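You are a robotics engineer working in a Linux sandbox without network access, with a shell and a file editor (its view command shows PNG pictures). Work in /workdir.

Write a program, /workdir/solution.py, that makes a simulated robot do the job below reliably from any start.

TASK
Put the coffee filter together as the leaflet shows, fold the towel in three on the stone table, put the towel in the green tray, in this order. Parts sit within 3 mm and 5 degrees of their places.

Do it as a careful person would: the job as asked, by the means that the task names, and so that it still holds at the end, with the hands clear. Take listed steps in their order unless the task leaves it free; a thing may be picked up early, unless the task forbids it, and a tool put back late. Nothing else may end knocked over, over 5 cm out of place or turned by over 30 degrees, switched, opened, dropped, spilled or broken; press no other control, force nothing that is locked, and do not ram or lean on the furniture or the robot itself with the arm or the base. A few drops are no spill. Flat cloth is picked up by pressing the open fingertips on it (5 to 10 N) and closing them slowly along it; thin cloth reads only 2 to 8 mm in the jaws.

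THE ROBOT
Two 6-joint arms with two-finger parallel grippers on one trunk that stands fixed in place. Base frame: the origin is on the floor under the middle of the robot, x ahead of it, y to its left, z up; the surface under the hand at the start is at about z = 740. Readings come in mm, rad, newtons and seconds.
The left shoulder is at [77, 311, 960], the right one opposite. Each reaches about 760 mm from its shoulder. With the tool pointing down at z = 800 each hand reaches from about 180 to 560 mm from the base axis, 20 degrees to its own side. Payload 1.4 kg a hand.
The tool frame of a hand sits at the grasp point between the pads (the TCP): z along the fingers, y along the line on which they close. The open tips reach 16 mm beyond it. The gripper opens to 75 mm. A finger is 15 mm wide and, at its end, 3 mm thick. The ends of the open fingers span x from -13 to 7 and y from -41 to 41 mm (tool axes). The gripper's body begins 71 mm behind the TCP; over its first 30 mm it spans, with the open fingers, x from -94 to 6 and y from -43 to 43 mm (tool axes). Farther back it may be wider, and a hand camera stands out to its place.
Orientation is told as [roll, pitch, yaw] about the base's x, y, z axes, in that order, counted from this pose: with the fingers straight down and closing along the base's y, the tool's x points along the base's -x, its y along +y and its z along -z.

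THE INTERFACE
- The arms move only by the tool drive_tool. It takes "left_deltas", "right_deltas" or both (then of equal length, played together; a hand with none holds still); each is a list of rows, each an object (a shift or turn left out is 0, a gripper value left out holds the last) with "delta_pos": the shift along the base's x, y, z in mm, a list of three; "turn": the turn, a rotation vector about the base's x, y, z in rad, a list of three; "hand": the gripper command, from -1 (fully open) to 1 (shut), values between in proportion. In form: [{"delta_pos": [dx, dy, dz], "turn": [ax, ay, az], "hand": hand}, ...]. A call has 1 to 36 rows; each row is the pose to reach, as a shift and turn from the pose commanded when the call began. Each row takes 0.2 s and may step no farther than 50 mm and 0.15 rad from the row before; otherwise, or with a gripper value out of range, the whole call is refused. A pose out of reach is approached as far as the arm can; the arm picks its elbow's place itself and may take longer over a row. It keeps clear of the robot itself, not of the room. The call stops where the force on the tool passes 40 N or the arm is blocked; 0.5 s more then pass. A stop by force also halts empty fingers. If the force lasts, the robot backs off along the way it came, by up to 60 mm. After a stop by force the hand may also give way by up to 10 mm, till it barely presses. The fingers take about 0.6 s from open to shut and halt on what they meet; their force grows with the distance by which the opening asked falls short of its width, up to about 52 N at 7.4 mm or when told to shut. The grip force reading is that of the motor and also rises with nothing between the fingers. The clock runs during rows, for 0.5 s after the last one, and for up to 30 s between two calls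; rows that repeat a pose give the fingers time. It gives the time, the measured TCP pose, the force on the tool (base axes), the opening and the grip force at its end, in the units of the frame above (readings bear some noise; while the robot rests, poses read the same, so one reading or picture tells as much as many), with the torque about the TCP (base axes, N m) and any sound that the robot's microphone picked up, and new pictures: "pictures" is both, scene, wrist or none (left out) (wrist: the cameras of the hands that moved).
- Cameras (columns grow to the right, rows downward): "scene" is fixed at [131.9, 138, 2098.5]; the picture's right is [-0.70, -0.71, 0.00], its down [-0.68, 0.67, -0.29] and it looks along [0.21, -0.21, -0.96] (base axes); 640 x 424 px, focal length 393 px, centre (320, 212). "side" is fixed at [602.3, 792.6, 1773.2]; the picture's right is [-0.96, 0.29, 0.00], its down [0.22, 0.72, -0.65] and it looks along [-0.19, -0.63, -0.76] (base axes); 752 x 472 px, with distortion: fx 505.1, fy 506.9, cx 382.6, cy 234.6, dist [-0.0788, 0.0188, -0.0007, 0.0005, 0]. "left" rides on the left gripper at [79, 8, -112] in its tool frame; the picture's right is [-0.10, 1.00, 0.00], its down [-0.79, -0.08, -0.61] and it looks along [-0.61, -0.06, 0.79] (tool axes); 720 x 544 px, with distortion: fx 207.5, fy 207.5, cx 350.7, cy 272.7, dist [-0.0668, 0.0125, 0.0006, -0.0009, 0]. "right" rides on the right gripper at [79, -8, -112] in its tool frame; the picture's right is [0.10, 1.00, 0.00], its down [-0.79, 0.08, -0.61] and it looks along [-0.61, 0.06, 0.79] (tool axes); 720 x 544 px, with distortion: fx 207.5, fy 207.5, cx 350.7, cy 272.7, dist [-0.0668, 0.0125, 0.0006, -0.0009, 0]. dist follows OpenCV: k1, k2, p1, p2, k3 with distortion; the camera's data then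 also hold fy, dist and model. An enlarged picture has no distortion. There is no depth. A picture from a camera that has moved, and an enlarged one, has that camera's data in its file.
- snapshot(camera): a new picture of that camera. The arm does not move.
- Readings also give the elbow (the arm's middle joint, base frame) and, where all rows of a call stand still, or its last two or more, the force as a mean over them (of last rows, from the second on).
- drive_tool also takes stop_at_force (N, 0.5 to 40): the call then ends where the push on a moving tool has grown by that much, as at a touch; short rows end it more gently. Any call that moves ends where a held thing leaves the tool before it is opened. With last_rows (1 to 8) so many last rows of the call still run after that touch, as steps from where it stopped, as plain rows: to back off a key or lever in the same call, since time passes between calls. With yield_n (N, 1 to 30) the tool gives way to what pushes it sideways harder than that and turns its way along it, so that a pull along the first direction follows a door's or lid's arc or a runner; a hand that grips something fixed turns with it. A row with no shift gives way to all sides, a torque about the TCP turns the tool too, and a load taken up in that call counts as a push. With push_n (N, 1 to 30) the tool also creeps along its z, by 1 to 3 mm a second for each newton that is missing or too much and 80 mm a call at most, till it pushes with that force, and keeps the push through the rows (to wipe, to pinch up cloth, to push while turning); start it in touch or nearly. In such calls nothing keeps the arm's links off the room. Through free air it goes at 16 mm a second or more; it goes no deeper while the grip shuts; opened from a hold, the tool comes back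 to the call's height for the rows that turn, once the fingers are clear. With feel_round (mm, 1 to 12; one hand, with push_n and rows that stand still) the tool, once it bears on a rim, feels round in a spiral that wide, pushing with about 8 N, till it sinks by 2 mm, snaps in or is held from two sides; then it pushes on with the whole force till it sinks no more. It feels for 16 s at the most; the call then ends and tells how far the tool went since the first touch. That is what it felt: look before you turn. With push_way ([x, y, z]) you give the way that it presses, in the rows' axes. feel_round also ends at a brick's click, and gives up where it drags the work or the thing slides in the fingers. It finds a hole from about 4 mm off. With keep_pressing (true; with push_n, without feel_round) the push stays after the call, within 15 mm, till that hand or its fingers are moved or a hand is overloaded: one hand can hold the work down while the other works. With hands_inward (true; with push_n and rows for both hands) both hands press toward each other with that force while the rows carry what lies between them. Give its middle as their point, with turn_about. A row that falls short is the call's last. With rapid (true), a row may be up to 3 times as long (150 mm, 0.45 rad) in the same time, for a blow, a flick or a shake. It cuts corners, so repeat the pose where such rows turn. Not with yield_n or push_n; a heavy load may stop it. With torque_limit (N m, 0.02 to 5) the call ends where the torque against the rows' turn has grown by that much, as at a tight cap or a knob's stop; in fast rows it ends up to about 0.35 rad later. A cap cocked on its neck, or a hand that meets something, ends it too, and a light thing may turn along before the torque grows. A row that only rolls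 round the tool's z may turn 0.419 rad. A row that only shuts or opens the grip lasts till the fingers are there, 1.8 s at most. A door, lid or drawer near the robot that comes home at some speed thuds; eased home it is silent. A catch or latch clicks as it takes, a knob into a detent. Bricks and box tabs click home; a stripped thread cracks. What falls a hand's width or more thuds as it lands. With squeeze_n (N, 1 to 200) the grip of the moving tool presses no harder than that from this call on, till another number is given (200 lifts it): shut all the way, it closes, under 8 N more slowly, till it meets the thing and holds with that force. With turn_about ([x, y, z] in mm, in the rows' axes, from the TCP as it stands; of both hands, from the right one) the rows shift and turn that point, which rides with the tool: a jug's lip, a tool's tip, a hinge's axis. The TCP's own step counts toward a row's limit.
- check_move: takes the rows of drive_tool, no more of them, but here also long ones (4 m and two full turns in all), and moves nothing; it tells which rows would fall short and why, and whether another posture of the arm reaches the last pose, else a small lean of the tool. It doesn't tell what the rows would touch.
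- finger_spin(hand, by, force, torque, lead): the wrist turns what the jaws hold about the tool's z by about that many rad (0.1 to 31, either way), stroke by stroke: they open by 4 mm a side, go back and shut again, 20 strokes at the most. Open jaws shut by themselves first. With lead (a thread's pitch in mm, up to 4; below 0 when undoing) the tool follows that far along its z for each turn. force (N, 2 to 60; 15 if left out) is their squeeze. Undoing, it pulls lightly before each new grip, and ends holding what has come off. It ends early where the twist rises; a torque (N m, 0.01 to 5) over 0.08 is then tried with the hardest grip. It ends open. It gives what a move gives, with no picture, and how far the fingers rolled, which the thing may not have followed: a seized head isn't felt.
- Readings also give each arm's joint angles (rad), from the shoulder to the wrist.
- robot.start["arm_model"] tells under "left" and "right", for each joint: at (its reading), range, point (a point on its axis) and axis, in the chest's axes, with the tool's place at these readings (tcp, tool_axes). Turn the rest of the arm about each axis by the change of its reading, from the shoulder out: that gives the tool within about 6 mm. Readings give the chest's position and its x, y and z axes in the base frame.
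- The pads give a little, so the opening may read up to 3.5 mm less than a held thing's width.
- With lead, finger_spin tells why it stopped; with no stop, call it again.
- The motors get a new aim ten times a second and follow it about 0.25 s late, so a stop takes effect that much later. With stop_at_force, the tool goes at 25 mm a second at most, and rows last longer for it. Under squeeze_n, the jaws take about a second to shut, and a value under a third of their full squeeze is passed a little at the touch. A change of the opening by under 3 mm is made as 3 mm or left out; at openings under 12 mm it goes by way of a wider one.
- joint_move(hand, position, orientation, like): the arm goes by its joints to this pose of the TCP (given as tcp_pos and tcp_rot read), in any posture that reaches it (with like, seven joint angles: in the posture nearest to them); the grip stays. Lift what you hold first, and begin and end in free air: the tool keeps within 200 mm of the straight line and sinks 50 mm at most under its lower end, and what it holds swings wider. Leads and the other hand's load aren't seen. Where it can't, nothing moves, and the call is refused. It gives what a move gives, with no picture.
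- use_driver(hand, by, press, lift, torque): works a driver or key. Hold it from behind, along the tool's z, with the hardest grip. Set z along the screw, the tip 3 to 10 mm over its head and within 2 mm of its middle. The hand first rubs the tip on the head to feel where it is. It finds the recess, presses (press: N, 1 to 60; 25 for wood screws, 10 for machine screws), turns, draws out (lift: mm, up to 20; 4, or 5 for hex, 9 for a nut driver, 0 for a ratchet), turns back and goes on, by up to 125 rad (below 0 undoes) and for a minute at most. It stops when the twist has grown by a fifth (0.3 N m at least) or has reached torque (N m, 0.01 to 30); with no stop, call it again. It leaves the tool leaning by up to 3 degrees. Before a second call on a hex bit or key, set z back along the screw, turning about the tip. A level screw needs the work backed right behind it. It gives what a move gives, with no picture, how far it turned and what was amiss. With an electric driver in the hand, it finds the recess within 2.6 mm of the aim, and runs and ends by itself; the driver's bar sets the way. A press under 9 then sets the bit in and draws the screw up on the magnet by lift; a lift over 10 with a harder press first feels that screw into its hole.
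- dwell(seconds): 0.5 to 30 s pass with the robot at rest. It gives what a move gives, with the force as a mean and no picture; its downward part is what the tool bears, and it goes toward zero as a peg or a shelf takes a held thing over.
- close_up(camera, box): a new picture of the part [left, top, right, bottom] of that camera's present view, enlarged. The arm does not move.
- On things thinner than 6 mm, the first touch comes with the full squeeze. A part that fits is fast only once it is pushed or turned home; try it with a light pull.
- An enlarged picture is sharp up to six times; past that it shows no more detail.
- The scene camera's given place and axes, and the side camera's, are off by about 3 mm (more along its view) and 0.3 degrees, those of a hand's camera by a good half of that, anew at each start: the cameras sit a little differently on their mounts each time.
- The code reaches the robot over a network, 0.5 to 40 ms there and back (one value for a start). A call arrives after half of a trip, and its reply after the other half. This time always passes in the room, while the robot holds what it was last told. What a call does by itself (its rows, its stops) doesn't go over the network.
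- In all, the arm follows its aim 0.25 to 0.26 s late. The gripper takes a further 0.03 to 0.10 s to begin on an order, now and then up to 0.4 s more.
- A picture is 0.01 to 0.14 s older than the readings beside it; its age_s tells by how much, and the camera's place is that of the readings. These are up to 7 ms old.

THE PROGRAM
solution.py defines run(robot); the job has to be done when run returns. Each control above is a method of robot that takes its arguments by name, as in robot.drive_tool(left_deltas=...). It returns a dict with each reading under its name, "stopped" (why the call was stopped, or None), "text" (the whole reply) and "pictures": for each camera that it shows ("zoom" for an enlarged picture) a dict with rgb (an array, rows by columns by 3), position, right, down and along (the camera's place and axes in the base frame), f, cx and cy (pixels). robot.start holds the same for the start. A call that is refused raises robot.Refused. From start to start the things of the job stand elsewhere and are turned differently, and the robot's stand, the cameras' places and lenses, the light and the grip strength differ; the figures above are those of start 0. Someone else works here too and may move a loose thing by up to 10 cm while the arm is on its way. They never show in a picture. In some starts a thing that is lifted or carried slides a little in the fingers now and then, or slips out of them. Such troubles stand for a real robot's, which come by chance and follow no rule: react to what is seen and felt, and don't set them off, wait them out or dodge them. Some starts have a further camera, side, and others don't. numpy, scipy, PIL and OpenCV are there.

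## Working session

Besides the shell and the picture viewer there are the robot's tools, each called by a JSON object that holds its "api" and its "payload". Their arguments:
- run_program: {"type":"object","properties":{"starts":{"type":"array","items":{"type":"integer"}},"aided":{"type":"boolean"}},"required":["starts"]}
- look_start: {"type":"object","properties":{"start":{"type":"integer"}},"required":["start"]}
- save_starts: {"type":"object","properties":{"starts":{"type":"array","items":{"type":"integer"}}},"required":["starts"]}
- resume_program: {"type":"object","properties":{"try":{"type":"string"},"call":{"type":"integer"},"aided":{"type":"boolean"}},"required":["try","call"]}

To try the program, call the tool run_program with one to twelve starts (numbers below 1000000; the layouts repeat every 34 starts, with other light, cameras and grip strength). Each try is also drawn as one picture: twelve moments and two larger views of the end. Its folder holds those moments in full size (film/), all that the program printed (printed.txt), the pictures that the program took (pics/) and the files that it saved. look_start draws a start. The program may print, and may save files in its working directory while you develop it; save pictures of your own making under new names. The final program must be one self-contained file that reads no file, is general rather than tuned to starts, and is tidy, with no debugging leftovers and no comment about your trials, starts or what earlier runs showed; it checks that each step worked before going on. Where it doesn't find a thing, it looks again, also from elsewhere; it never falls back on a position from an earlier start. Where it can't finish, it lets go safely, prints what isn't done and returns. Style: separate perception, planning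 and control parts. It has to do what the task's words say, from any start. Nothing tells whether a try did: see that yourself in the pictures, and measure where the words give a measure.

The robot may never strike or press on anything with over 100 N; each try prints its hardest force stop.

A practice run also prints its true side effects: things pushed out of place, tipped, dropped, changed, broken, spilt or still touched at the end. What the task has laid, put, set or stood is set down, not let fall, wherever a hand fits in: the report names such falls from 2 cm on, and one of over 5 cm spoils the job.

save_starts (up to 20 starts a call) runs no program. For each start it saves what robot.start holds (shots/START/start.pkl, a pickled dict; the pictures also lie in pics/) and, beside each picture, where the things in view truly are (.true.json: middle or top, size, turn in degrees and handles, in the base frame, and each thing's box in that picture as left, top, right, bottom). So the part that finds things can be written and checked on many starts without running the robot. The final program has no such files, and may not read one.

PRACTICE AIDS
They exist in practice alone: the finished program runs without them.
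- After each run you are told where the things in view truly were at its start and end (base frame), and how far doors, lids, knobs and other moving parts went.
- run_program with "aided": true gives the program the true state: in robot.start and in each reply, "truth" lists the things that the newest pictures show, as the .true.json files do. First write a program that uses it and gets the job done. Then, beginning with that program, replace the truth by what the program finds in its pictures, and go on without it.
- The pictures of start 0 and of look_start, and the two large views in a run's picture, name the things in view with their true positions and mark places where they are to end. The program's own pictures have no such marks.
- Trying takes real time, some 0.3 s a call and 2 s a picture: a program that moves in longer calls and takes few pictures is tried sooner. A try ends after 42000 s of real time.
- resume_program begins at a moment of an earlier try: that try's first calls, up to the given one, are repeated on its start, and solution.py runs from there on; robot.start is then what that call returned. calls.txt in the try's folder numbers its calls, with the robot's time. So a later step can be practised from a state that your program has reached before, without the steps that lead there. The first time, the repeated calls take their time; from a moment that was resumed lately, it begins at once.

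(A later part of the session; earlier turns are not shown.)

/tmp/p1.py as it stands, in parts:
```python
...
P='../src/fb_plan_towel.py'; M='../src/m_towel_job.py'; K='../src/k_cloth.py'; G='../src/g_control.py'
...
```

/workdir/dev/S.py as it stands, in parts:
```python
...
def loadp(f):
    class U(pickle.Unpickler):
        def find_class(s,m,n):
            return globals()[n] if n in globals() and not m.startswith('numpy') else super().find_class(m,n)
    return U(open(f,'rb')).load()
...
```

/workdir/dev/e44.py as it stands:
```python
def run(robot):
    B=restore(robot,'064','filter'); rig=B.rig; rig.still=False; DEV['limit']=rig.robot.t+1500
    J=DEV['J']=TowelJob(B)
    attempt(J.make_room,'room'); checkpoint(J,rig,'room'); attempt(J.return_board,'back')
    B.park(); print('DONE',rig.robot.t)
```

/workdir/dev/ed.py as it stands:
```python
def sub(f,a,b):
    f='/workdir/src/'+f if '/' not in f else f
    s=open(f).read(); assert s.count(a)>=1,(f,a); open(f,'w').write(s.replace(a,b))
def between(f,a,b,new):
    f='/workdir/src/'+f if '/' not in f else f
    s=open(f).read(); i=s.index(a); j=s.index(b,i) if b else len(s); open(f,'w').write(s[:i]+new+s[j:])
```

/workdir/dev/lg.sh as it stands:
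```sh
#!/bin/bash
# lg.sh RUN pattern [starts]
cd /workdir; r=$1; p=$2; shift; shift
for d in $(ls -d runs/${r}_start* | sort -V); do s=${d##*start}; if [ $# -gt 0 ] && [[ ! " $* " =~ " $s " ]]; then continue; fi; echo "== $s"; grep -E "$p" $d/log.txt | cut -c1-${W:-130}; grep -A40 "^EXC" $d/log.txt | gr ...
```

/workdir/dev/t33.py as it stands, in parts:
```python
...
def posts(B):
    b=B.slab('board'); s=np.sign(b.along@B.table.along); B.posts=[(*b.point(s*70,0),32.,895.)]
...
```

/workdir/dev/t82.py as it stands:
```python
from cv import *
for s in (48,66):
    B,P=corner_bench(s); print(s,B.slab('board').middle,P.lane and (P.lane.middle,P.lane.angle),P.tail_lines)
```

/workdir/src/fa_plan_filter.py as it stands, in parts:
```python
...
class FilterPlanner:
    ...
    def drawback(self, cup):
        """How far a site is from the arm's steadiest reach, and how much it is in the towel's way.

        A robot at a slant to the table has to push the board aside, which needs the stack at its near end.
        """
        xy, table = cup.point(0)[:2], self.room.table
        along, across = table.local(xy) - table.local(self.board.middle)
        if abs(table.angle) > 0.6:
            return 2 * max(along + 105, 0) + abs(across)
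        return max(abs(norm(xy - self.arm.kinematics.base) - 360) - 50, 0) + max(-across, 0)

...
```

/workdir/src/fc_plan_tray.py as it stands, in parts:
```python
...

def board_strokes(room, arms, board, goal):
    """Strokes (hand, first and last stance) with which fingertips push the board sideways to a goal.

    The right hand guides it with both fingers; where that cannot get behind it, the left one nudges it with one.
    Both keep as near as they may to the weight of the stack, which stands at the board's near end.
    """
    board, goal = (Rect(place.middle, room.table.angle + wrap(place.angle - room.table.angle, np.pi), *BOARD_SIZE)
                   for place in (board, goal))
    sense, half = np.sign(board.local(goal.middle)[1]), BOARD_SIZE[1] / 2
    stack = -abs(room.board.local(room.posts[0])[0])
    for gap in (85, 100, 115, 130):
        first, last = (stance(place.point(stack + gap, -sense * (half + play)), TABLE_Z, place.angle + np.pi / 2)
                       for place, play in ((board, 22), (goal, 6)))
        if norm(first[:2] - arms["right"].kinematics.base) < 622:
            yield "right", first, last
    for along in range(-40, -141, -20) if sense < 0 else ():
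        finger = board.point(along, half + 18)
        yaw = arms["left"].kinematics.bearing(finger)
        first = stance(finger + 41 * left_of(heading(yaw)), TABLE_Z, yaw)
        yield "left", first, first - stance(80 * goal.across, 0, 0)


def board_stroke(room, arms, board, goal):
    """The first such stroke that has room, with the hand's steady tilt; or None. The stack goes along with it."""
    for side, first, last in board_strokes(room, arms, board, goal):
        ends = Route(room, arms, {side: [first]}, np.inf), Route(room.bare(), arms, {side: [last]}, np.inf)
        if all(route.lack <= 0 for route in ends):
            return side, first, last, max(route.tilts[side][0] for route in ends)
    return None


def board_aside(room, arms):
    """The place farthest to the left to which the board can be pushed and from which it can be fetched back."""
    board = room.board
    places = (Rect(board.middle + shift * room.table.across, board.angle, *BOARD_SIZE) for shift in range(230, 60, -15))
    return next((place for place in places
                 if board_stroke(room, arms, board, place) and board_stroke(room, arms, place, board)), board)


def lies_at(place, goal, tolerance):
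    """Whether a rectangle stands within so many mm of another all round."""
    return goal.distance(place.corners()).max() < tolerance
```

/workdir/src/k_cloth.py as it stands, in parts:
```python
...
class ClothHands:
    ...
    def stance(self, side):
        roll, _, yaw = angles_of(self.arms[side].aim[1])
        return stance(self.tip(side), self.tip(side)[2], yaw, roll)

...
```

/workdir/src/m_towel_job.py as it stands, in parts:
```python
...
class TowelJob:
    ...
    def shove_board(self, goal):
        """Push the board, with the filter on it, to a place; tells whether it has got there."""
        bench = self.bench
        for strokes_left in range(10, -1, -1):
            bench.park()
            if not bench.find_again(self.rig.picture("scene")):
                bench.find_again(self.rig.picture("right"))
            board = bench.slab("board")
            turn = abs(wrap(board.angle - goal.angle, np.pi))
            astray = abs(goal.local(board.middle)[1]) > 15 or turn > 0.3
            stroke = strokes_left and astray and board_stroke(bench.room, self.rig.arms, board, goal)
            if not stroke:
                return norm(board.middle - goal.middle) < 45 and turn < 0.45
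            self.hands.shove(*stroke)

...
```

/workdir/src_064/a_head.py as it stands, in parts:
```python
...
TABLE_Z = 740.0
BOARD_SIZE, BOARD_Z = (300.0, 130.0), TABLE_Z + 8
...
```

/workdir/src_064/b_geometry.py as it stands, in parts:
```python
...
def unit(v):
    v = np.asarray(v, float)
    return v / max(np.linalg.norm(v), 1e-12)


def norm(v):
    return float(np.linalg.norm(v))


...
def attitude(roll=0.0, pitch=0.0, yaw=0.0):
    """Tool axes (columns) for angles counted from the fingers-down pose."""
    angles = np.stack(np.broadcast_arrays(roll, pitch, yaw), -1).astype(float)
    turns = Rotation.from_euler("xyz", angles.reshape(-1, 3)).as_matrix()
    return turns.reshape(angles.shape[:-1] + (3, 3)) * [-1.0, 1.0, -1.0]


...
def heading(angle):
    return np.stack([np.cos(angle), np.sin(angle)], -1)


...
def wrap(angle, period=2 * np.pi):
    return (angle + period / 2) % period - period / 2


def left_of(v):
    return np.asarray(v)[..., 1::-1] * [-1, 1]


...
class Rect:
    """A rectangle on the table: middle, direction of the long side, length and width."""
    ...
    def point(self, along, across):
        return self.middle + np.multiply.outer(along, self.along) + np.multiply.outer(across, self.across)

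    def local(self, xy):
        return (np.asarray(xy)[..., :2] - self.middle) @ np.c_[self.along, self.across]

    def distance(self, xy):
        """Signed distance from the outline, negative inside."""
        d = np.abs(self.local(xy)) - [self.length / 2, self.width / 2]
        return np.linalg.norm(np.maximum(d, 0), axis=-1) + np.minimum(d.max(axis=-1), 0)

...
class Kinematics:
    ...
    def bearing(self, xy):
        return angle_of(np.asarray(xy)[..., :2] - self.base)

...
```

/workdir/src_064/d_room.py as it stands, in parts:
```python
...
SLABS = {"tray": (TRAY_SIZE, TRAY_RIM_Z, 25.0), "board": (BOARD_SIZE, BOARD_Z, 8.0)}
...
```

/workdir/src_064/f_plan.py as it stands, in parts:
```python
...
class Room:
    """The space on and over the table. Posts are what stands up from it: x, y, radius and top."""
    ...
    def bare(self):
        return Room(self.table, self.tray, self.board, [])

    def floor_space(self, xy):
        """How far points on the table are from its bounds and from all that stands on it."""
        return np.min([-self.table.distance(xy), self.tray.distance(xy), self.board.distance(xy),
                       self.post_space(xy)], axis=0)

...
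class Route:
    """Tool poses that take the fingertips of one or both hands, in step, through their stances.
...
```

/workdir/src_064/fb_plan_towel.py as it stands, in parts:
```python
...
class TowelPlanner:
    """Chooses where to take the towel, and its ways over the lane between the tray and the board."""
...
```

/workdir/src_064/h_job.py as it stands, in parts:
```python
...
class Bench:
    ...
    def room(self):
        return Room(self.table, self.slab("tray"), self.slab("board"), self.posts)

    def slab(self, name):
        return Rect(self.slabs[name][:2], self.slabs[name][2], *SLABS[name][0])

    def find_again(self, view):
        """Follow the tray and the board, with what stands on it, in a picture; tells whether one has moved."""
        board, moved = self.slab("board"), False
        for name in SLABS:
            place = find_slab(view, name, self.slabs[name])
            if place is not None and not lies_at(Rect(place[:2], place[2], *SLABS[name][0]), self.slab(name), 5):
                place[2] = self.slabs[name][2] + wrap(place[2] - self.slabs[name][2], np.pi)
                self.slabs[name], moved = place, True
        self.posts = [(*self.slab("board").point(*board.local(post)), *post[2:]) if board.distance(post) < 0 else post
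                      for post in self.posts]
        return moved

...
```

```bash
cd /workdir/dev; W=260 ./lg.sh 065 '^(SHOVE|LANE|DONE|EXC|Not done)' ; head -70 ../runs/065_start100/log.txt | cut -c1-130
```

```text
== 100
LANE None
SHOVE #241-278 right [[504, -191], [661, -58]] tilt 0.70 ([573.0, -135.0], -139.0, [-79, 32], 873.0) -> ([707.0, -16.0], -139.0, [-79, 32], 873.0)
LANE (array([ 520., -180.]), 0.5, {'left': None, 'right': (array([ 406.6, -139.4]), array([ 384.1, -423.5]))})
SHOVE #283-307 left [[701, 161], [642, 107]] tilt 0.70 ([707.0, -16.0], -139.0, [-79, 32], 873.0) -> ([687.0, -55.0], -126.0, [-77, 27], 873.0)
SHOVE #308-336 left [[665, 116], [605, 62]] tilt 0.60 ([687.0, -55.0], -126.0, [-77, 27], 873.0) -> ([668.0, -81.0], -115.0, [-78, 17], 873.0)
SHOVE #337-359 left [[644, 72], [585, 18]] tilt 0.65 ([668.0, -81.0], -115.0, [-78, 17], 873.0) -> ([650.0, -109.0], -104.0, [-84, 10], 873.0)
SHOVE #360-388 left [[647, 24], [588, -29]] tilt 0.70 ([650.0, -109.0], -104.0, [-84, 10], 873.0) -> ([644.0, -137.0], -97.0, [-85, 11], 873.0)
SHOVE #389-417 left [[632, -8], [572, -62]] tilt 0.70 ([644.0, -137.0], -97.0, [-85, 11], 873.0) -> ([643.0, -165.0], -89.0, [-88, 14], 873.0)
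Not done: back. Reason: the hands do not get it there.
DONE 471.0
LANE None
#242 t=242/9 r[16] [497.2, -202.1, 762.4] F[-0.1, 0.0, 2.2] op 74.7 
#243 t=242/11 r[1] [497.9, -204.1, 763.9] F[3.3, 0.6, -1.7] op 74.7 
#244 t=243/13 r[1] [498.1, -202.4, 765.3] F[-0.7, 0.0, -1.8] op 74.7 
#245 t=246/19 r[10] [495.5, -201.7, 752.6] F[-3.5, -1.2, 5.1] op 74.4 {'push_n': 3.0, 'push_way': [0, 0, -1]}
#246 t=247/22 r[2] [496.4, -202.2, 753.5] F[-0.9, -0.1, 0.1] op 74.7 
#248 t=248/27 r[1] [496.3, -202.4, 753.5] F[2.8, 0.9, -1.2] op 74.7 
#250 t=250/32 r[1] [497.2, -203.8, 754.4] F[3.6, 0.7, -2.5] op 74.7 
#251 t=252/36 r[4] [515.4, -189.1, 755.0] F[-0.8, -0.4, 2.3] op 74.7 
#253 t=254/39 r[4] [532.8, -174.2, 756.5] F[-3.6, -2.3, 3.4] op 74.4 
#255 t=256/42 r[1] [532.6, -174.0, 755.5] F[-5.7, -4.3, 6.3] op 74.4 
#257 t=258/45 r[4] [549.5, -157.6, 755.9] F[-5.9, -3.7, 5.1] op 74.4 
#259 t=260/49 r[1] [549.5, -157.3, 755.2] F[-7.8, -4.5, 9.3] op 74.4 
#261 t=261/52 r[1] [550.6, -158.6, 755.1] F[-9.7, -2.4, 11.3] op 74.4 
#262 t=263/54 r[4] [566.8, -142.8, 755.4] F[-7.0, -3.7, 7.5] op 74.4 
#264 t=265/59 r[4] [584.3, -128.5, 755.6] F[-7.9, -2.2, 8.1] op 74.4 
#266 t=267/63 r[4] [604.4, -115.0, 756.0] F[-5.9, -2.7, 6.9] op 74.4 
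#268 t=270/67 r[4] [619.7, -101.6, 755.3] F[-6.6, -3.2, 7.0] op 74.4 
#270 t=272/72 r[4] [638.1, -86.3, 755.3] F[-8.2, -3.4, 4.6] op 74.4 
#272 t=274/76 r[4] [652.4, -68.6, 754.8] F[-8.4, -3.2, 4.5] op 74.4 
#274 t=276/79 r[2] [643.0, -77.4, 759.1] F[7.9, 2.6, -2.2] op 74.7 
#275 t=281/82 r[19] [642.3, -77.9, 944.1] F[1.7, 0.4, -0.9] op 74.7 
#276 t=284/85 r[15] [176.5, -335.1, 1035.4] F[-2.0, 0.4, -2.6] op 74.7 
SHOVE #241-278 right [[504, -191], [661, -58]] tilt 0.70 ([573.0, -135.0], -139.0, [-79, 32], 873.0) -> ([707.0, -16.0], -139.0, [
LANE (array([ 520., -180.]), 0.5, {'left': None, 'right': (array([ 406.6, -139.4]), array([ 384.1, -423.5]))})
#280 t=288/89 l[1] [174.5, 329.3, 1033.8] F[0.4, 0.7, 0.4] op 75.1 
CHECKPOINT room 280
#284 t=295/98 l[21] [697.5, 155.6, 773.8] F[-0.1, 0.9, 1.9] op 75.1 
#285 t=296/98 l[1] [699.0, 152.0, 775.6] F[0.8, -0.1, -1.3] op 75.1 
#286 t=296/99 l[1] [697.0, 151.2, 778.9] F[8.3, -0.8, -2.4] op 75.1 
#287 t=299/101 l[10] [693.4, 151.5, 759.4] F[-9.9, 4.5, 9.6] op 74.7 {'push_n': 3.0, 'push_way': [0, 0, -1]}
#288 t=300/101 l[1] [694.2, 151.7, 758.5] F[-11.9, 5.0, 15.5] op 74.7 
#290 t=302/103 l[1] [694.9, 152.1, 760.2] F[-1.1, 2.0, 10.4] op 74.7 
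#292 t=303/105 l[1] [694.6, 151.7, 760.6] F[1.5, 1.3, 8.5] op 74.7 
#293 t=304/106 l[3] [690.9, 148.7, 763.3] F[2.2, 2.6, 5.3] op 74.7 
#295 t=307/114 l[4] [675.3, 123.4, 763.3] F[7.8, 1.0, 0.4] op 74.7 
#297 t=309/122 l[4] [654.0, 108.3, 763.0] F[6.9, -0.4, 0.3] op 74.7 
#299 t=312/130 l[4] [639.0, 99.4, 763.1] F[6.4, 0.1, 1.1] op 74.7 
#301 t=313/135 l[1] [638.8, 99.8, 761.5] F[1.7, 1.9, 4.3] op 74.7 
#303 t=315/141 l[2] [636.8, 106.1, 763.0] F[-5.7, 1.1, 2.2] op 75.1 
#304 t=320/145 l[20] [633.8, 105.4, 955.5] F[-6.7, 2.0, -1.4] op 75.1 
#305 t=323/147 l[13] [182.1, 332.5, 1033.0] F[-0.7, -0.1, -2.0] op 75.1 
SHOVE #283-307 left [[701, 161], [642, 107]] tilt 0.70 ([707.0, -16.0], -139.0, [-79, 32], 873.0) -> ([687.0, -55.0], -126.0, [-77
#309 t=329/152 l[21] [662.1, 109.5, 775.0] F[-1.0, 0.2, 2.2] op 75.1 
#310 t=330/153 l[1] [662.4, 106.8, 774.9] F[6.5, -2.5, -1.4] op 75.1 
#311 t=331/153 l[1] [663.1, 110.4, 779.3] F[7.2, -2.8, -1.3] op 75.1 
#312 t=333/155 l[10] [664.4, 110.0, 760.3] F[-10.6, 2.9, 9.4] op 75.1 {'push_n': 3.0, 'push_way': [0, 0, -1]}
#313 t=334/155 l[1] [663.2, 107.0, 759.7] F[-7.0, 4.9, 9.5] op 74.7 
#315 t=336/157 l[4] [659.2, 103.4, 764.4] F[6.8, 2.0, 3.1] op 74.7 
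#317 t=338/158 l[1] [658.6, 103.3, 762.5] F[-5.7, 7.5, 8.8] op 74.7 
#319 t=340/159 l[1] [659.0, 103.9, 762.0] F[-7.1, 7.3, 8.9] op 74.7 
#320 t=342/163 l[6] [639.9, 78.0, 762.1] F[7.4, 1.5, 4.2] op 74.7 
#322 t=343/165 l[1] [638.5, 76.1, 762.2] F[1.3, 2.5, 2.7] op 74.7 
#324 t=345/168 l[1] [638.4, 77.3, 761.3] F[-5.2, 3.3, 4.0] op 75.1 
#325 t=347/171 l[5] [616.8, 66.3, 762.1] F[8.4, 0.0, 1.9] op 74.7 
#327 t=349/179 l[4] [604.5, 57.0, 762.9] F[7.1, 1.8, 2.5] op 74.7 
#329 t=351/182 l[1] [603.9, 56.7, 761.4] F[-2.9, 4.4, 5.6] op 74.7 
#331 t=352/186 l[1] [603.6, 57.0, 760.9] F[-4.4, 6.4, 9.7] op 74.7 
#332 t=353/187 l[2] [599.7, 60.6, 761.5] F[-3.7, 3.0, 1.8] op 74.7 
#333 t=358/191 l[20] [595.2, 60.4, 956.4] F[-1.7, 1.2, -0.3] op 75.1 
#334 t=361/193 l[13] [183.1, 331.9, 1030.5] F[-0.8, -0.7, -2.4] op 75.1 
SHOVE #308-336 left [[665, 116], [605, 62]] tilt 0.60 ([687.0, -55.0], -126.0, [-77, 27], 873.0) -> ([668.0, -81.0], -115.0, [-78,
#338 t=367/199 l[20] [638.3, 67.2, 774.9] F[-3.1, 2.0, 1.7] op 75.1 
#339 t=368/199 l[1] [640.1, 64.1, 777.6] F[-5.1, 3.5, -0.1] op 75.1 
#340 t=369/200 l[1] [639.9, 65.5, 778.5] F[-5.1, 1.6, 0.9] op 75.1 
#341 t=372/202 l[10] [636.0, 66.8, 760.8] F[-7.6, 2.3, 7.7] op 75.1 {'push_n': 3.0, 'push_way': [0, 0, -1]}
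#342 t=372/203 l[1] [642.5, 64.0, 765.5] F[4.8, -0.6, -0.7] op 75.1 
#344 t=374/204 l[1] [644.6, 65.0, 764.4] F[3.1, -1.9, -2.1] op 75.1 
#346 t=376/205 l[1] [640.9, 64.9, 764.4] F[6.5, -2.4, -1.6] op 75.1 
#347 t=377/206 l[4] [624.1, 52.4, 764.7] F[6.9, -3.0, -1.2] op 75.1 
```

```bash
cd /workdir/dev; cat > /tmp/p.py <<'E'
from ed import *
f='fc_plan_tray.py'
between(f,'    for along in range(-40','def board_stroke(','''    aim = 0.3 * stack - 20 + 300 * (board.angle - goal.angle)
    for along in sorted(range(-90, 41, 10), key=lambda along: abs(along - aim)) if sense < 0 else ():
        way = unit(goal.middle - board.middle)
        finger = board.point(along, half + 5) - 14 * way
        yaw = arms["left"].kinematics.bearing(finger)
        first = stance(finger + 41 * left_of(heading(yaw)), TABLE_Z, yaw)
        yield "left", first, first + stance(min(norm(goal.middle - board.middle) + 12, 85) * way, 0, 0)


''')
between(f,'def board_aside(','def lies_at','''def board_aside(room, arms):
    """The place farthest to the left to which the board can be pushed and from which it can be fetched back."""
    board, table = room.board, room.table
    places = (Rect(board.middle + shift * table.across - 55 * table.along, board.angle, *BOARD_SIZE)
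              for shift in range(230, 100, -15))
    return next((place for place in places
                 if board_stroke(room, arms, board, place) and board_stroke(room, arms, place, board)), board)


''')
sub(f,"Both keep as near as they may to the weight of the stack, which stands at the board's near end.","Both aim at its weight, which the stack draws toward the near end, and the single finger also steers it.")
E
PYTHONPATH=.:$PYTHONPATH python3 /tmp/p.py; python3 t82.py; ./mk.sh harness.py cl0.py cl1.py tw.py e44.py; python3 undefined.py
```

```text
48 [553.11  89.95] (array([ 460., -180.]), 0.0) {'left': (array([ 340., -240.]), array([388.44,  40.85])), 'right': (array([380., -30.]), array([ 224.  , -268.52]))}
66 [694.43  56.33] (array([ 520., -180.]), 0.5) {'left': None, 'right': (array([ 406.65, -139.37]), array([ 384.1 , -423.48]))}
name draw_cloth 3148
attrs {'co_name': 3235, 'ModuleType': 3084, 'f_code': 3235, 'mid': 3119, 'dwell': 1828, 'drive_tool': 1884, 'format_exc': 3264, 'check_move': 1954, 'snapshot': 1973, 'extract_tb': 3194}
```

{"api": "resume_program", "payload": {"try": "064_start100", "call": 238, "aided": true}}

```text
start 100: the program ran to its end; ended at 294 s after 49 calls; force stops 0; side effects: none; picture: runs/066_start100/film.png
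truly, at the start (base frame, mm): plain filter cup middle [718.0, -186.0, 775.0], turned 18.0 degrees; pierced filter chamber middle [506.0, -131.0, 782.0], turned 25.0 degrees; filter plunger middle [444.0, -28.0, 770.0], turned 42.0 degrees; filter lid middle [596.0, -161.0, 761.0], turned 41.0 degrees; towel middle [334.0, -346.0, 768.0], its own corners [[361.0, -383.0, 741.0], [281.0, -419.0, 741.0], [308.0, -426.0, 763.0], [321.0, -259.0, 791.0]], 17% lying open; stone table top [456.0, -456.0, 740.0], turned -135.0 degrees; towel tray top [141.0, -505.0, 744.0], turned -123.0 degrees; green tray middle [141.0, -505.0, 751.0], turned -123.0 degrees
truly, at the end (base frame, mm): plain filter cup middle [666.0, 100.0, 777.0], turned -36.0 degrees; pierced filter chamber middle [666.0, 100.0, 833.0], turned 30.0 degrees; filter lid middle [667.0, 100.0, 873.0], turned 50.0 degrees; towel middle [334.0, -346.0, 767.0], its own corners [[361.0, -383.0, 741.0], [281.0, -419.0, 741.0], [308.0, -426.0, 763.0], [317.0, -259.0, 782.0]], 17% lying open; stone table top [456.0, -456.0, 740.0], turned -135.0 degrees; towel tray top [141.0, -505.0, 744.0], turned -123.0 degrees; green tray middle [141.0, -505.0, 751.0], turned -123.0 degrees
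```

```bash
cd /workdir/dev; W=260 ./lg.sh 066 '^(SHOVE|LANE|DONE|EXC|Not done|CHECK)'
```

```text
== 100
LANE None
SHOVE #241-282 right [[504, -191], [636, -7]] tilt 0.70 ([573.0, -135.0], -139.0, [-79, 32], 873.0) -> ([693.0, 19.0], -141.0, [-79, 30], 873.0)
LANE (array([ 520., -180.]), 0.5, {'left': None, 'right': (array([ 406.6, -139.4]), array([ 384.1, -423.5]))})
CHECKPOINT room 284
Not done: back. Reason: the hands do not get it there.
DONE 292.9
```

```bash
cd /workdir/dev; cat > t83.py <<'E'
from S import *
J,n,T=loadp('/workdir/runs/066_start100/ck_room.pkl'); B=J.bench; arms=B.rig.arms; home=J.board_home
print(B.slab('board').middle,B.posts,home.middle)
tb=B.table; st=B.slab('board').local(B.posts[0])
for ac,al in ((192,-36),(170,-36),(170,-55),(150,-36),(150,-55),(150,-80),(170,-80)):
    bd=Rect(home.middle+ac*tb.across+al*tb.along,home.angle,*BOARD_SIZE); B.slabs['board']=np.r_[bd.middle,bd.angle]; B.posts=[(*bd.point(*st),*B.posts[0][2:])]
    out=[]
    for along in range(-140,1,20):
        finger=bd.point(along,84); yaw=arms['left'].kinematics.bearing(finger); first=stance(finger+41*left_of(heading(yaw)),TABLE_Z,yaw)
        r=Route(B.room,arms,{'left':[first]},np.inf); out.append((along,int(norm(finger-arms['left'].kinematics.base)),round(r.lack),round(Route(B.room.bare(),arms,{'left':[first]},np.inf).lack)))
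    B.rig.is_clear=lambda p:True; P=TowelPlanner(B.room,B.rig)
    print(ac,al,out,P.lane and (P.lane.middle,P.lane.angle),{k:v is not None for k,v in P.tail_lines.items()})
E
python3 t83.py
```

```text
[689.64  26.41] [(np.float64(663.5654080831326), np.float64(104.26270089721204), np.float64(27.779797426196524), np.float64(891.3142063148599))] [ 570.47 -127.76]
192 -36 [(-140, 609, 0, 0), (-120, 625, 0, 0), (-100, 641, 0, 0), (-80, 658, 12, 3), (-60, 674, 24, 7), (-40, 691, 36, 22), (-20, 708, 48, 37), (0, 725, 58, 52)] (array([ 520., -180.]), 0.5) {'left': False, 'right': True}
170 -36 [(-140, 596, 0, 0), (-120, 612, 0, 0), (-100, 629, 0, 0), (-80, 646, 12, 0), (-60, 663, 23, 3), (-40, 680, 34, 15), (-20, 697, 46, 27), (0, 714, 55, 37)] (array([ 520., -180.]), 0.5) {'left': False, 'right': True}
170 -55 [(-140, 581, 0, 0), (-120, 597, 0, 0), (-100, 613, 0, 0), (-80, 630, 12, 0), (-60, 646, 24, 0), (-40, 663, 35, 3), (-20, 681, 47, 15), (0, 698, 54, 27)] (array([ 520., -180.]), 0.5) {'left': False, 'right': True}
150 -36 [(-140, 584, 0, 0), (-120, 601, 0, 0), (-100, 618, 0, 0), (-80, 635, 11, 0), (-60, 652, 22, 0), (-40, 670, 34, 7), (-20, 687, 44, 19), (0, 705, 52, 30)] (array([ 520., -180.]), 0.5) {'left': False, 'right': True}
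150 -55 [(-140, 569, 0, 0), (-120, 585, 0, 0), (-100, 602, 0, 0), (-80, 619, 12, 0), (-60, 636, 22, 0), (-40, 653, 34, 0), (-20, 670, 45, 7), (0, 688, 50, 19)] (array([ 520., -180.]), 0.5) {'left': False, 'right': True}
150 -80 [(-140, 549, 0, 0), (-120, 565, 0, 0), (-100, 581, 0, 0), (-80, 598, 12, 0), (-60, 615, 23, 0), (-40, 632, 34, 0), (-20, 649, 43, 0), (0, 666, 46, 4)] (array([ 520., -180.]), 0.5) {'left': False, 'right': True}
170 -80 [(-140, 561, 0, 0), (-120, 577, 0, 0), (-100, 593, 0, 0), (-80, 609, 12, 0), (-60, 626, 25, 0), (-40, 642, 36, 0), (-20, 659, 47, 3), (0, 676, 51, 12)] (array([ 520., -180.]), 0.5) {'left': False, 'right': True}
```

```bash
cd /workdir/dev; cat > t83.py <<'E'
from S import *
J,n,T=loadp('/workdir/runs/066_start100/ck_room.pkl'); B=J.bench; arms=B.rig.arms; home=J.board_home
tb=B.table; st=B.slab('board').local(B.posts[0])
for ac,al in ((170,-36),(150,-36),(150,-60)):
  bd=Rect(home.middle+ac*tb.across+al*tb.along,home.angle,*BOARD_SIZE); B.slabs['board']=np.r_[bd.middle,bd.angle]; B.posts=[(*bd.point(*st),*B.posts[0][2:])]
  for dy in (-0.5,0,0.5):
   for roll in (-0.75,-0.6,-0.45):
    out=[]
    for along in range(-100,1,20):
        finger=bd.point(along,84); yaw=arms['left'].kinematics.bearing(finger)+dy; first=stance(finger,TABLE_Z,yaw,roll)
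        r=Route(B.room,arms,{'left':[first]},np.inf); out.append((along,round(r.lack),round(float(r.tilts['left'][0]),2)))
    print(ac,al,dy,roll,out)
print(attitude(-0.6,0,0)[:,2])
E
python3 t83.py
```

```text
170 -36 -0.5 -0.75 [(-100, 103, 0.1), (-80, 103, 0.1), (-60, 103, 0.1), (-40, 103, 0.1), (-20, 103, 0.1), (0, 103, 0.1)]
170 -36 -0.5 -0.6 [(-100, 103, 0.1), (-80, 103, 0.1), (-60, 103, 0.1), (-40, 103, 0.1), (-20, 103, 0.1), (0, 103, 0.1)]
170 -36 -0.5 -0.45 [(-100, 66, 1.1), (-80, 80, 1.2), (-60, 103, 0.1), (-40, 103, 0.1), (-20, 103, 0.1), (0, 103, 0.1)]
170 -36 0 -0.75 [(-100, 42, 0.85), (-80, 51, 0.9), (-60, 70, 1.05), (-40, 82, 1.15), (-20, 103, 0.1), (0, 103, 0.1)]
170 -36 0 -0.6 [(-100, 17, 0.7), (-80, 30, 0.8), (-60, 44, 0.9), (-40, 57, 1.0), (-20, 70, 1.1), (0, 96, 1.3)]
170 -36 0 -0.45 [(-100, 9, 0.7), (-80, 16, 0.75), (-60, 24, 0.8), (-40, 38, 0.9), (-20, 52, 1.0), (0, 66, 1.1)]
170 -36 0.5 -0.75 [(-100, 8, 0.4), (-80, 16, 0.5), (-60, 17, 0.6), (-40, 20, 0.65), (-20, 32, 0.75), (0, 51, 0.9)]
170 -36 0.5 -0.6 [(-100, 10, 0.45), (-80, 17, 0.5), (-60, 18, 0.6), (-40, 32, 0.7), (-20, 47, 0.8), (0, 60, 0.85)]
170 -36 0.5 -0.45 [(-100, 11, 0.45), (-80, 19, 0.55), (-60, 36, 0.65), (-40, 50, 0.7), (-20, 66, 0.8), (0, 81, 0.9)]
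150 -36 -0.5 -0.75 [(-100, 103, 0.1), (-80, 103, 0.1), (-60, 103, 0.1), (-40, 103, 0.1), (-20, 103, 0.1), (0, 103, 0.1)]
150 -36 -0.5 -0.6 [(-100, 96, 1.3), (-80, 103, 0.1), (-60, 103, 0.1), (-40, 103, 0.1), (-20, 103, 0.1), (0, 103, 0.1)]
150 -36 -0.5 -0.45 [(-100, 52, 1.0), (-80, 73, 1.15), (-60, 86, 1.25), (-40, 103, 0.1), (-20, 103, 0.1), (0, 103, 0.1)]
150 -36 0 -0.75 [(-100, 32, 0.75), (-80, 45, 0.85), (-60, 57, 0.95), (-40, 76, 1.1), (-20, 93, 1.25), (0, 103, 0.1)]
150 -36 0 -0.6 [(-100, 11, 0.65), (-80, 24, 0.75), (-60, 37, 0.85), (-40, 50, 0.95), (-20, 64, 1.05), (0, 83, 1.2)]
150 -36 0 -0.45 [(-100, 9, 0.65), (-80, 16, 0.7), (-60, 19, 0.75), (-40, 31, 0.85), (-20, 45, 0.95), (0, 59, 1.05)]
150 -36 0.5 -0.75 [(-100, 8, 0.35), (-80, 16, 0.45), (-60, 17, 0.55), (-40, 14, 0.6), (-20, 26, 0.7), (0, 45, 0.85)]
150 -36 0.5 -0.6 [(-100, 10, 0.4), (-80, 17, 0.45), (-60, 18, 0.55), (-40, 29, 0.65), (-20, 43, 0.75), (0, 55, 0.8)]
150 -36 0.5 -0.45 [(-100, 11, 0.4), (-80, 18, 0.5), (-60, 31, 0.55), (-40, 47, 0.65), (-20, 61, 0.7), (0, 71, 0.8)]
150 -60 -0.5 -0.75 [(-100, 103, 0.1), (-80, 103, 0.1), (-60, 103, 0.1), (-40, 103, 0.1), (-20, 103, 0.1), (0, 103, 0.1)]
150 -60 -0.5 -0.6 [(-100, 83, 1.2), (-80, 96, 1.3), (-60, 103, 0.1), (-40, 103, 0.1), (-20, 103, 0.1), (0, 103, 0.1)]
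150 -60 -0.5 -0.45 [(-100, 38, 0.9), (-80, 52, 1.0), (-60, 66, 1.1), (-40, 86, 1.25), (-20, 103, 0.1), (0, 103, 0.1)]
150 -60 0 -0.75 [(-100, 20, 0.65), (-80, 32, 0.75), (-60, 45, 0.85), (-40, 57, 0.95), (-20, 70, 1.05), (0, 87, 1.2)]
150 -60 0 -0.6 [(-100, 7, 0.6), (-80, 14, 0.7), (-60, 21, 0.75), (-40, 30, 0.8), (-20, 44, 0.9), (0, 57, 1.0)]
150 -60 0 -0.45 [(-100, 9, 0.55), (-80, 15, 0.6), (-60, 16, 0.7), (-40, 22, 0.75), (-20, 30, 0.85), (0, 38, 0.9)]
150 -60 0.5 -0.75 [(-100, 8, 0.25), (-80, 15, 0.35), (-60, 16, 0.45), (-40, 10, 0.5), (-20, 19, 0.6), (0, 33, 0.7)]
150 -60 0.5 -0.6 [(-100, 9, 0.3), (-80, 16, 0.35), (-60, 17, 0.45), (-40, 25, 0.5), (-20, 35, 0.6), (0, 46, 0.7)]
150 -60 0.5 -0.45 [(-100, 11, 0.3), (-80, 18, 0.4), (-60, 27, 0.45), (-40, 41, 0.5), (-20, 54, 0.6), (0, 63, 0.7)]
[-0.   -0.56 -0.83]
```

```bash
cd /workdir/dev; cat > /tmp/p.py <<'E'
from ed import *
f='fc_plan_tray.py'
between(f,'def board_strokes(','def lies_at','''def board_strokes(room, arms, goal):
    """Strokes (hand, first and last stance) with which fingertips push the board sideways to a goal.

    The right hand guides it with both fingers; where that cannot get behind it, the left one nudges it with one.
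    Both aim at its weight, which the stack draws toward the near end, and the single finger also steers it.
    """
    board, goal = (Rect(place.middle, room.table.angle + wrap(place.angle - room.table.angle, np.pi), *BOARD_SIZE)
                   for place in (room.board, goal))
    way, half = goal.middle - board.middle, BOARD_SIZE[1] / 2
    sense, stack = np.sign(way @ board.across), board.local(room.posts[0])[0]
    for gap in (85, 100, 115, 130):
        first, last = (stance(place.point(stack + gap, -sense * (half + play)), TABLE_Z, place.angle + np.pi / 2)
                       for place, play in ((board, 22), (goal, 6)))
        if norm(first[:2] - arms["right"].kinematics.base) < 622:
            yield "right", first, last
    aim = 0.3 * stack - 20 + 300 * (board.angle - goal.angle)
    for along in sorted(range(-110, 41, 10), key=lambda along: abs(along - aim)) if sense < 0 else ():
        finger = board.point(along, half + 5) - 14 * unit(way)
        yaw = arms["left"].kinematics.bearing(finger)
        first = stance(finger + 41 * left_of(heading(yaw)), TABLE_Z, yaw)
        yield "left", first, first + stance(min(norm(way) + 12, 85) * unit(way), 0, 0)


def board_stroke(room, arms, goal):
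    """The first such stroke that has room, with the hand's steady tilt; or None. The stack goes along with it."""
    for side, first, last in board_strokes(room, arms, goal):
        ends = Route(room, arms, {side: [first]}, np.inf), Route(room.bare(), arms, {side: [last]}, np.inf)
        if all(route.lack <= 0 for route in ends):
            return side, first, last, max(route.tilts[side][0] for route in ends)
    return None


def board_aside(room, arms):
    """The place farthest to the left to which the board can be pushed and from which it is easily fetched back."""
    def place(shift):
        return Rect(room.board.middle + shift * room.table.across - 65 * room.table.along, room.board.angle, *BOARD_SIZE)

    return next((place(shift) for shift in range(230, 100, -15) if board_stroke(room, arms, place(shift))
                 and board_stroke(room.with_board(place(shift + 50)), arms, room.board)), room.board)


''')
sub('f_plan.py','''    def floor_space(self''','''    def with_board(self, board):
        """The room after the board, with what stands on it, has gone to another place."""
        return Room(self.table, self.tray, board,
                    [(*board.point(*self.board.local(post)), *post[2:]) if self.board.distance(post) < 0 else post
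                     for post in self.posts])

    def floor_space(self''')
between('h_job.py','        board, moved = self.slab("board"), False','        for name in SLABS:','        room, moved = self.room, False\n')
between('h_job.py','        self.posts = [(*self.slab("board")','        return moved','        self.posts = room.with_board(self.slab("board")).posts\n')
sub('m_towel_job.py','board_stroke(bench.room, self.rig.arms, board, goal)','board_stroke(bench.room, self.rig.arms, goal)')
sub('fa_plan_filter.py','return 2 * max(along + 105, 0) + abs(across)','return max(along + 105, 0) + 2 * max(across + 10, 0)')
E
PYTHONPATH=.:$PYTHONPATH python3 /tmp/p.py; python3 t82.py;  ./mk.sh harness.py cl0.py cl1.py fl.py tw.py e20.py; python3 undefined.py
```

```text
48 [546.43  97.39] (array([ 460., -180.]), 0.0) {'left': (array([ 340., -240.]), array([388.44,  40.85])), 'right': (array([380., -30.]), array([ 224.  , -268.52]))}
66 [654.09  34.02] (array([ 520., -180.]), 0.5) {'left': None, 'right': (array([ 406.65, -139.37]), array([ 384.1 , -423.48]))}
name draw_cloth 3223
attrs {'co_name': 3310, 'ModuleType': 3088, 'f_code': 3310, 'mid': 3123, 'snapshot': 3164, 'dwell': 1833, 'drive_tool': 1889, 'format_exc': 3347, 'check_move': 1959, 'extract_tb': 3269}
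```

{"api": "run_program", "payload": {"starts": [202,236], "aided": true}}

```text
start 202: the program ran to its end; ended at 2290 s after 1919 calls; force stops 0; side effects: none; picture: runs/067_start202/film.png
truly, at the start (base frame, mm): plain filter cup middle [718.0, -186.0, 775.0], turned 18.0 degrees; pierced filter chamber middle [506.0, -131.0, 782.0], turned 25.0 degrees; filter plunger middle [444.0, -28.0, 770.0], turned 42.0 degrees; filter lid middle [596.0, -161.0, 761.0], turned 41.0 degrees; towel middle [334.0, -346.0, 768.0], its own corners [[361.0, -383.0, 741.0], [281.0, -419.0, 741.0], [308.0, -426.0, 763.0], [321.0, -259.0, 791.0]], 17% lying open; stone table top [456.0, -456.0, 740.0], turned -135.0 degrees; towel tray top [141.0, -505.0, 744.0], turned -123.0 degrees; green tray middle [141.0, -505.0, 751.0], turned -123.0 degrees
truly, at the end (base frame, mm): plain filter cup middle [567.0, -163.0, 777.0], turned 108.0 degrees; pierced filter chamber middle [568.0, -164.0, 833.0], turned 66.0 degrees; filter plunger middle [567.0, -164.0, 831.0], turned 94.0 degrees; filter lid middle [567.0, -164.0, 873.0], turned 113.0 degrees; towel middle [358.0, -341.0, 750.0], its own corners [[525.0, -233.0, 743.0], [291.0, -263.0, 777.0], [433.0, -397.0, 748.0], [397.0, -426.0, 754.0]], 42% lying open; stone table top [456.0, -456.0, 740.0], turned -135.0 degrees; towel tray top [141.0, -505.0, 744.0], turned -123.0 degrees; green tray middle [141.0, -505.0, 751.0], turned -123.0 degrees

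start 236: the program ran to its end; ended at 188 s after 166 calls; force stops 0; side effects: none; picture: runs/067_start236/film.png
truly, at the start (base frame, mm): plain filter cup middle [718.0, -186.0, 775.0], turned 18.0 degrees; pierced filter chamber middle [506.0, -131.0, 782.0], turned 25.0 degrees; filter plunger middle [444.0, -28.0, 770.0], turned 42.0 degrees; filter lid middle [596.0, -161.0, 761.0], turned 41.0 degrees; towel middle [334.0, -346.0, 768.0], its own corners [[361.0, -383.0, 741.0], [281.0, -419.0, 741.0], [308.0, -426.0, 763.0], [321.0, -259.0, 791.0]], 17% lying open; stone table top [456.0, -456.0, 740.0], turned -135.0 degrees; towel tray top [141.0, -505.0, 744.0], turned -123.0 degrees; green tray middle [141.0, -505.0, 751.0], turned -123.0 degrees; coffee filter board middle [573.0, -135.0, 744.0], turned -139.0 degrees
truly, at the end (base frame, mm): plain filter cup middle [758.0, -165.0, 769.0], turned 28.0 degrees; pierced filter chamber middle [506.0, -131.0, 782.0], turned 25.0 degrees; filter plunger middle [444.0, -28.0, 770.0], turned 42.0 degrees; filter lid middle [596.0, -161.0, 761.0], turned 41.0 degrees; towel middle [334.0, -346.0, 768.0], its own corners [[361.0, -383.0, 741.0], [281.0, -419.0, 741.0], [308.0, -426.0, 763.0], [321.0, -259.0, 791.0]], 17% lying open; stone table top [456.0, -456.0, 740.0], turned -135.0 degrees; towel tray top [141.0, -505.0, 744.0], turned -123.0 degrees; green tray middle [141.0, -505.0, 751.0], turned -123.0 degrees
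```

```bash
cd /workdir/dev; W=230 ./lg.sh 067 '^(STEP (rel|surv)|FILTERFAIL|SHOVE|LANE|TROUBLE|DONE|EXC|Not done|TRAY|PACKET|DRAWN|CHECKPOINT filter)'
```

```text
== 202
STEP survey []  built 0 ['cup', 'chamber', 'plunger', 'lid']
STEP relocate ['cup'] False built 0 ['cup', 'chamber', 'plunger', 'lid']
STEP survey []  built 0 ['cup', 'chamber', 'plunger', 'lid']
STEP relocate ['cup'] True built 0 ['cup', 'chamber', 'plunger', 'lid']
STEP survey []  built 0 ['cup', 'chamber', 'plunger', 'lid']
STEP survey []  built 0 ['cup', 'chamber', 'plunger', 'lid']
STEP survey []  built 2 ['plunger', 'lid']
CHECKPOINT filter 532
LANE None
SHOVE #535-579 right [[486, -181], [629, 21]] tilt 0.70 ([573.0, -135.0], -139.0, [-96, 18], 873.0) -> ([704.0, 29.0], -140.0, [-96, 17], 873.0)
LANE (array([ 520., -180.]), 0.5, {'left': None, 'right': (array([ 371.5, -158.5]), array([ 349. , -442.7]))})
TROUBLE #693 the hands have no room to lay the towel run>from_both_hands>lift>go>first_fit
TROUBLE #791 the hands have no room to lay the towel run>from_both_hands>lift>go>first_fit
PACKET #842 t930 flaw 52 true [ 9 18 20 16] hems 267 259 304 x 168 out 352 at [ 87 321] z 14
TROUBLE #970 the hands have no room to lay the towel run>from_both_hands>lift>go>first_fit
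TROUBLE #1143 the hands have no room to lay the towel run>from_both_hands>lift>go>first_fit
TROUBLE #1231 the hands have no room to lay the towel run>from_both_hands>lift>go>first_fit
TROUBLE #1359 the hands have no room to lay the towel run>from_both_hands>lift>go>first_fit
TROUBLE #1451 the hands have no room to lay the towel run>from_both_hands>lift>go>first_fit
TROUBLE #1484 the hands have no room to lay the towel run>from_table>survey>look_again>go>first_fit
TROUBLE #1513 the hands have no room to lay the towel run>from_table>survey>look_again>go>first_fit
TROUBLE #1542 the hands have no room to lay the towel run>from_table>survey>look_again>go>first_fit
TROUBLE #1571 the hands have no room to lay the towel run>from_table>survey>look_again>go>first_fit
TROUBLE #1600 the hands have no room to lay the towel run>from_table>survey>look_again>go>first_fit
TROUBLE #1629 the hands have no room to lay the towel run>from_table>survey>look_again>go>first_fit
Not done: fold the towel and put it in the tray. Reason: the hands have no room to lay the towel.
SHOVE #1644-1678 left [[695, 212], [642, 146]] tilt 0.65 ([704.0, 29.0], -140.0, [-96, 17], 873.0) -> ([702.0, 25.0], -138.0, [-87, 1], 873.0)
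SHOVE #1680-1701 left [[677, 201], [626, 133]] tilt 0.60 ([702.0, 25.0], -138.0, [-87, 1], 873.0) -> ([699.0, 18.0], -136.0, [-74, -40], 873.0)
SHOVE #1702-1720 left [[683, 206], [630, 140]] tilt 0.60 ([699.0, 18.0], -136.0, [-74, -40], 873.0) -> ([685.0, -20.0], -122.0, [-73, -40], 873.0)
SHOVE #1721-1743 left [[661, 144], [602, 83]] tilt 0.60 ([685.0, -20.0], -122.0, [-73, -40], 873.0) -> ([667.0, -50.0], -107.0, [-74, -38], 873.0)
SHOVE #1744-1766 left [[680, 82], [617, 24]] tilt 0.70 ([667.0, -50.0], -107.0, [-74, -38], 873.0) -> ([649.0, -89.0], -97.0, [-74, -38], 873.0)
SHOVE #1767-1798 left [[662, 35], [590, -9]] tilt 0.70 ([649.0, -89.0], -97.0, [-74, -38], 873.0) -> ([642.0, -112.0], -90.0, [-74, -38], 873.0)
SHOVE #1799-1826 left [[641, 5], [561, -21]] tilt 0.70 ([642.0, -112.0], -90.0, [-74, -38], 873.0) -> ([642.0, -121.0], -87.0, [-75, -37], 873.0)
SHOVE #1827-1858 left [[638, -6], [558, -23]] tilt 0.70 ([642.0, -121.0], -87.0, [-75, -37], 873.0) -> ([640.0, -122.0], -87.0, [-74, -38], 873.0)
SHOVE #1860-1880 left [[635, -16], [569, -23]] tilt 0.70 ([640.0, -122.0], -87.0, [-74, -38], 873.0) -> ([640.0, -122.0], -87.0, [-75, -38], 873.0)
SHOVE #1881-1900 left [[636, -8], [557, -24]] tilt 0.70 ([640.0, -122.0], -87.0, [-75, -38], 873.0) -> ([640.0, -123.0], -87.0, [-75, -37], 873.0)
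Not done: put the board back in its place. Reason: the hands do not get it there.
STEP survey []  built 4 []
DONE t2290 towel 1783
== 236
STEP survey []  built 0 ['cup', 'chamber', 'plunger', 'lid']
STEP relocate ['cup'] False built 0 ['cup', 'chamber', 'plunger', 'lid']
STEP survey []  built 0 ['cup', 'chamber', 'plunger', 'lid']
FILTERFAIL the hand has no room to take a part of the filter
STEP survey []  built 0 ['cup', 'chamber', 'plunger', 'lid']
FILTERFAIL the hand has no room to take a part of the filter
STEP survey []  built 0 ['cup', 'chamber', 'plunger', 'lid']
FILTERFAIL the hand has no room to take a part of the filter
Not done: put the coffee filter together, fold the towel and put it in the tray. Reason: the hand has no room to take a part of the filter.
DONE t187 towel 187
```

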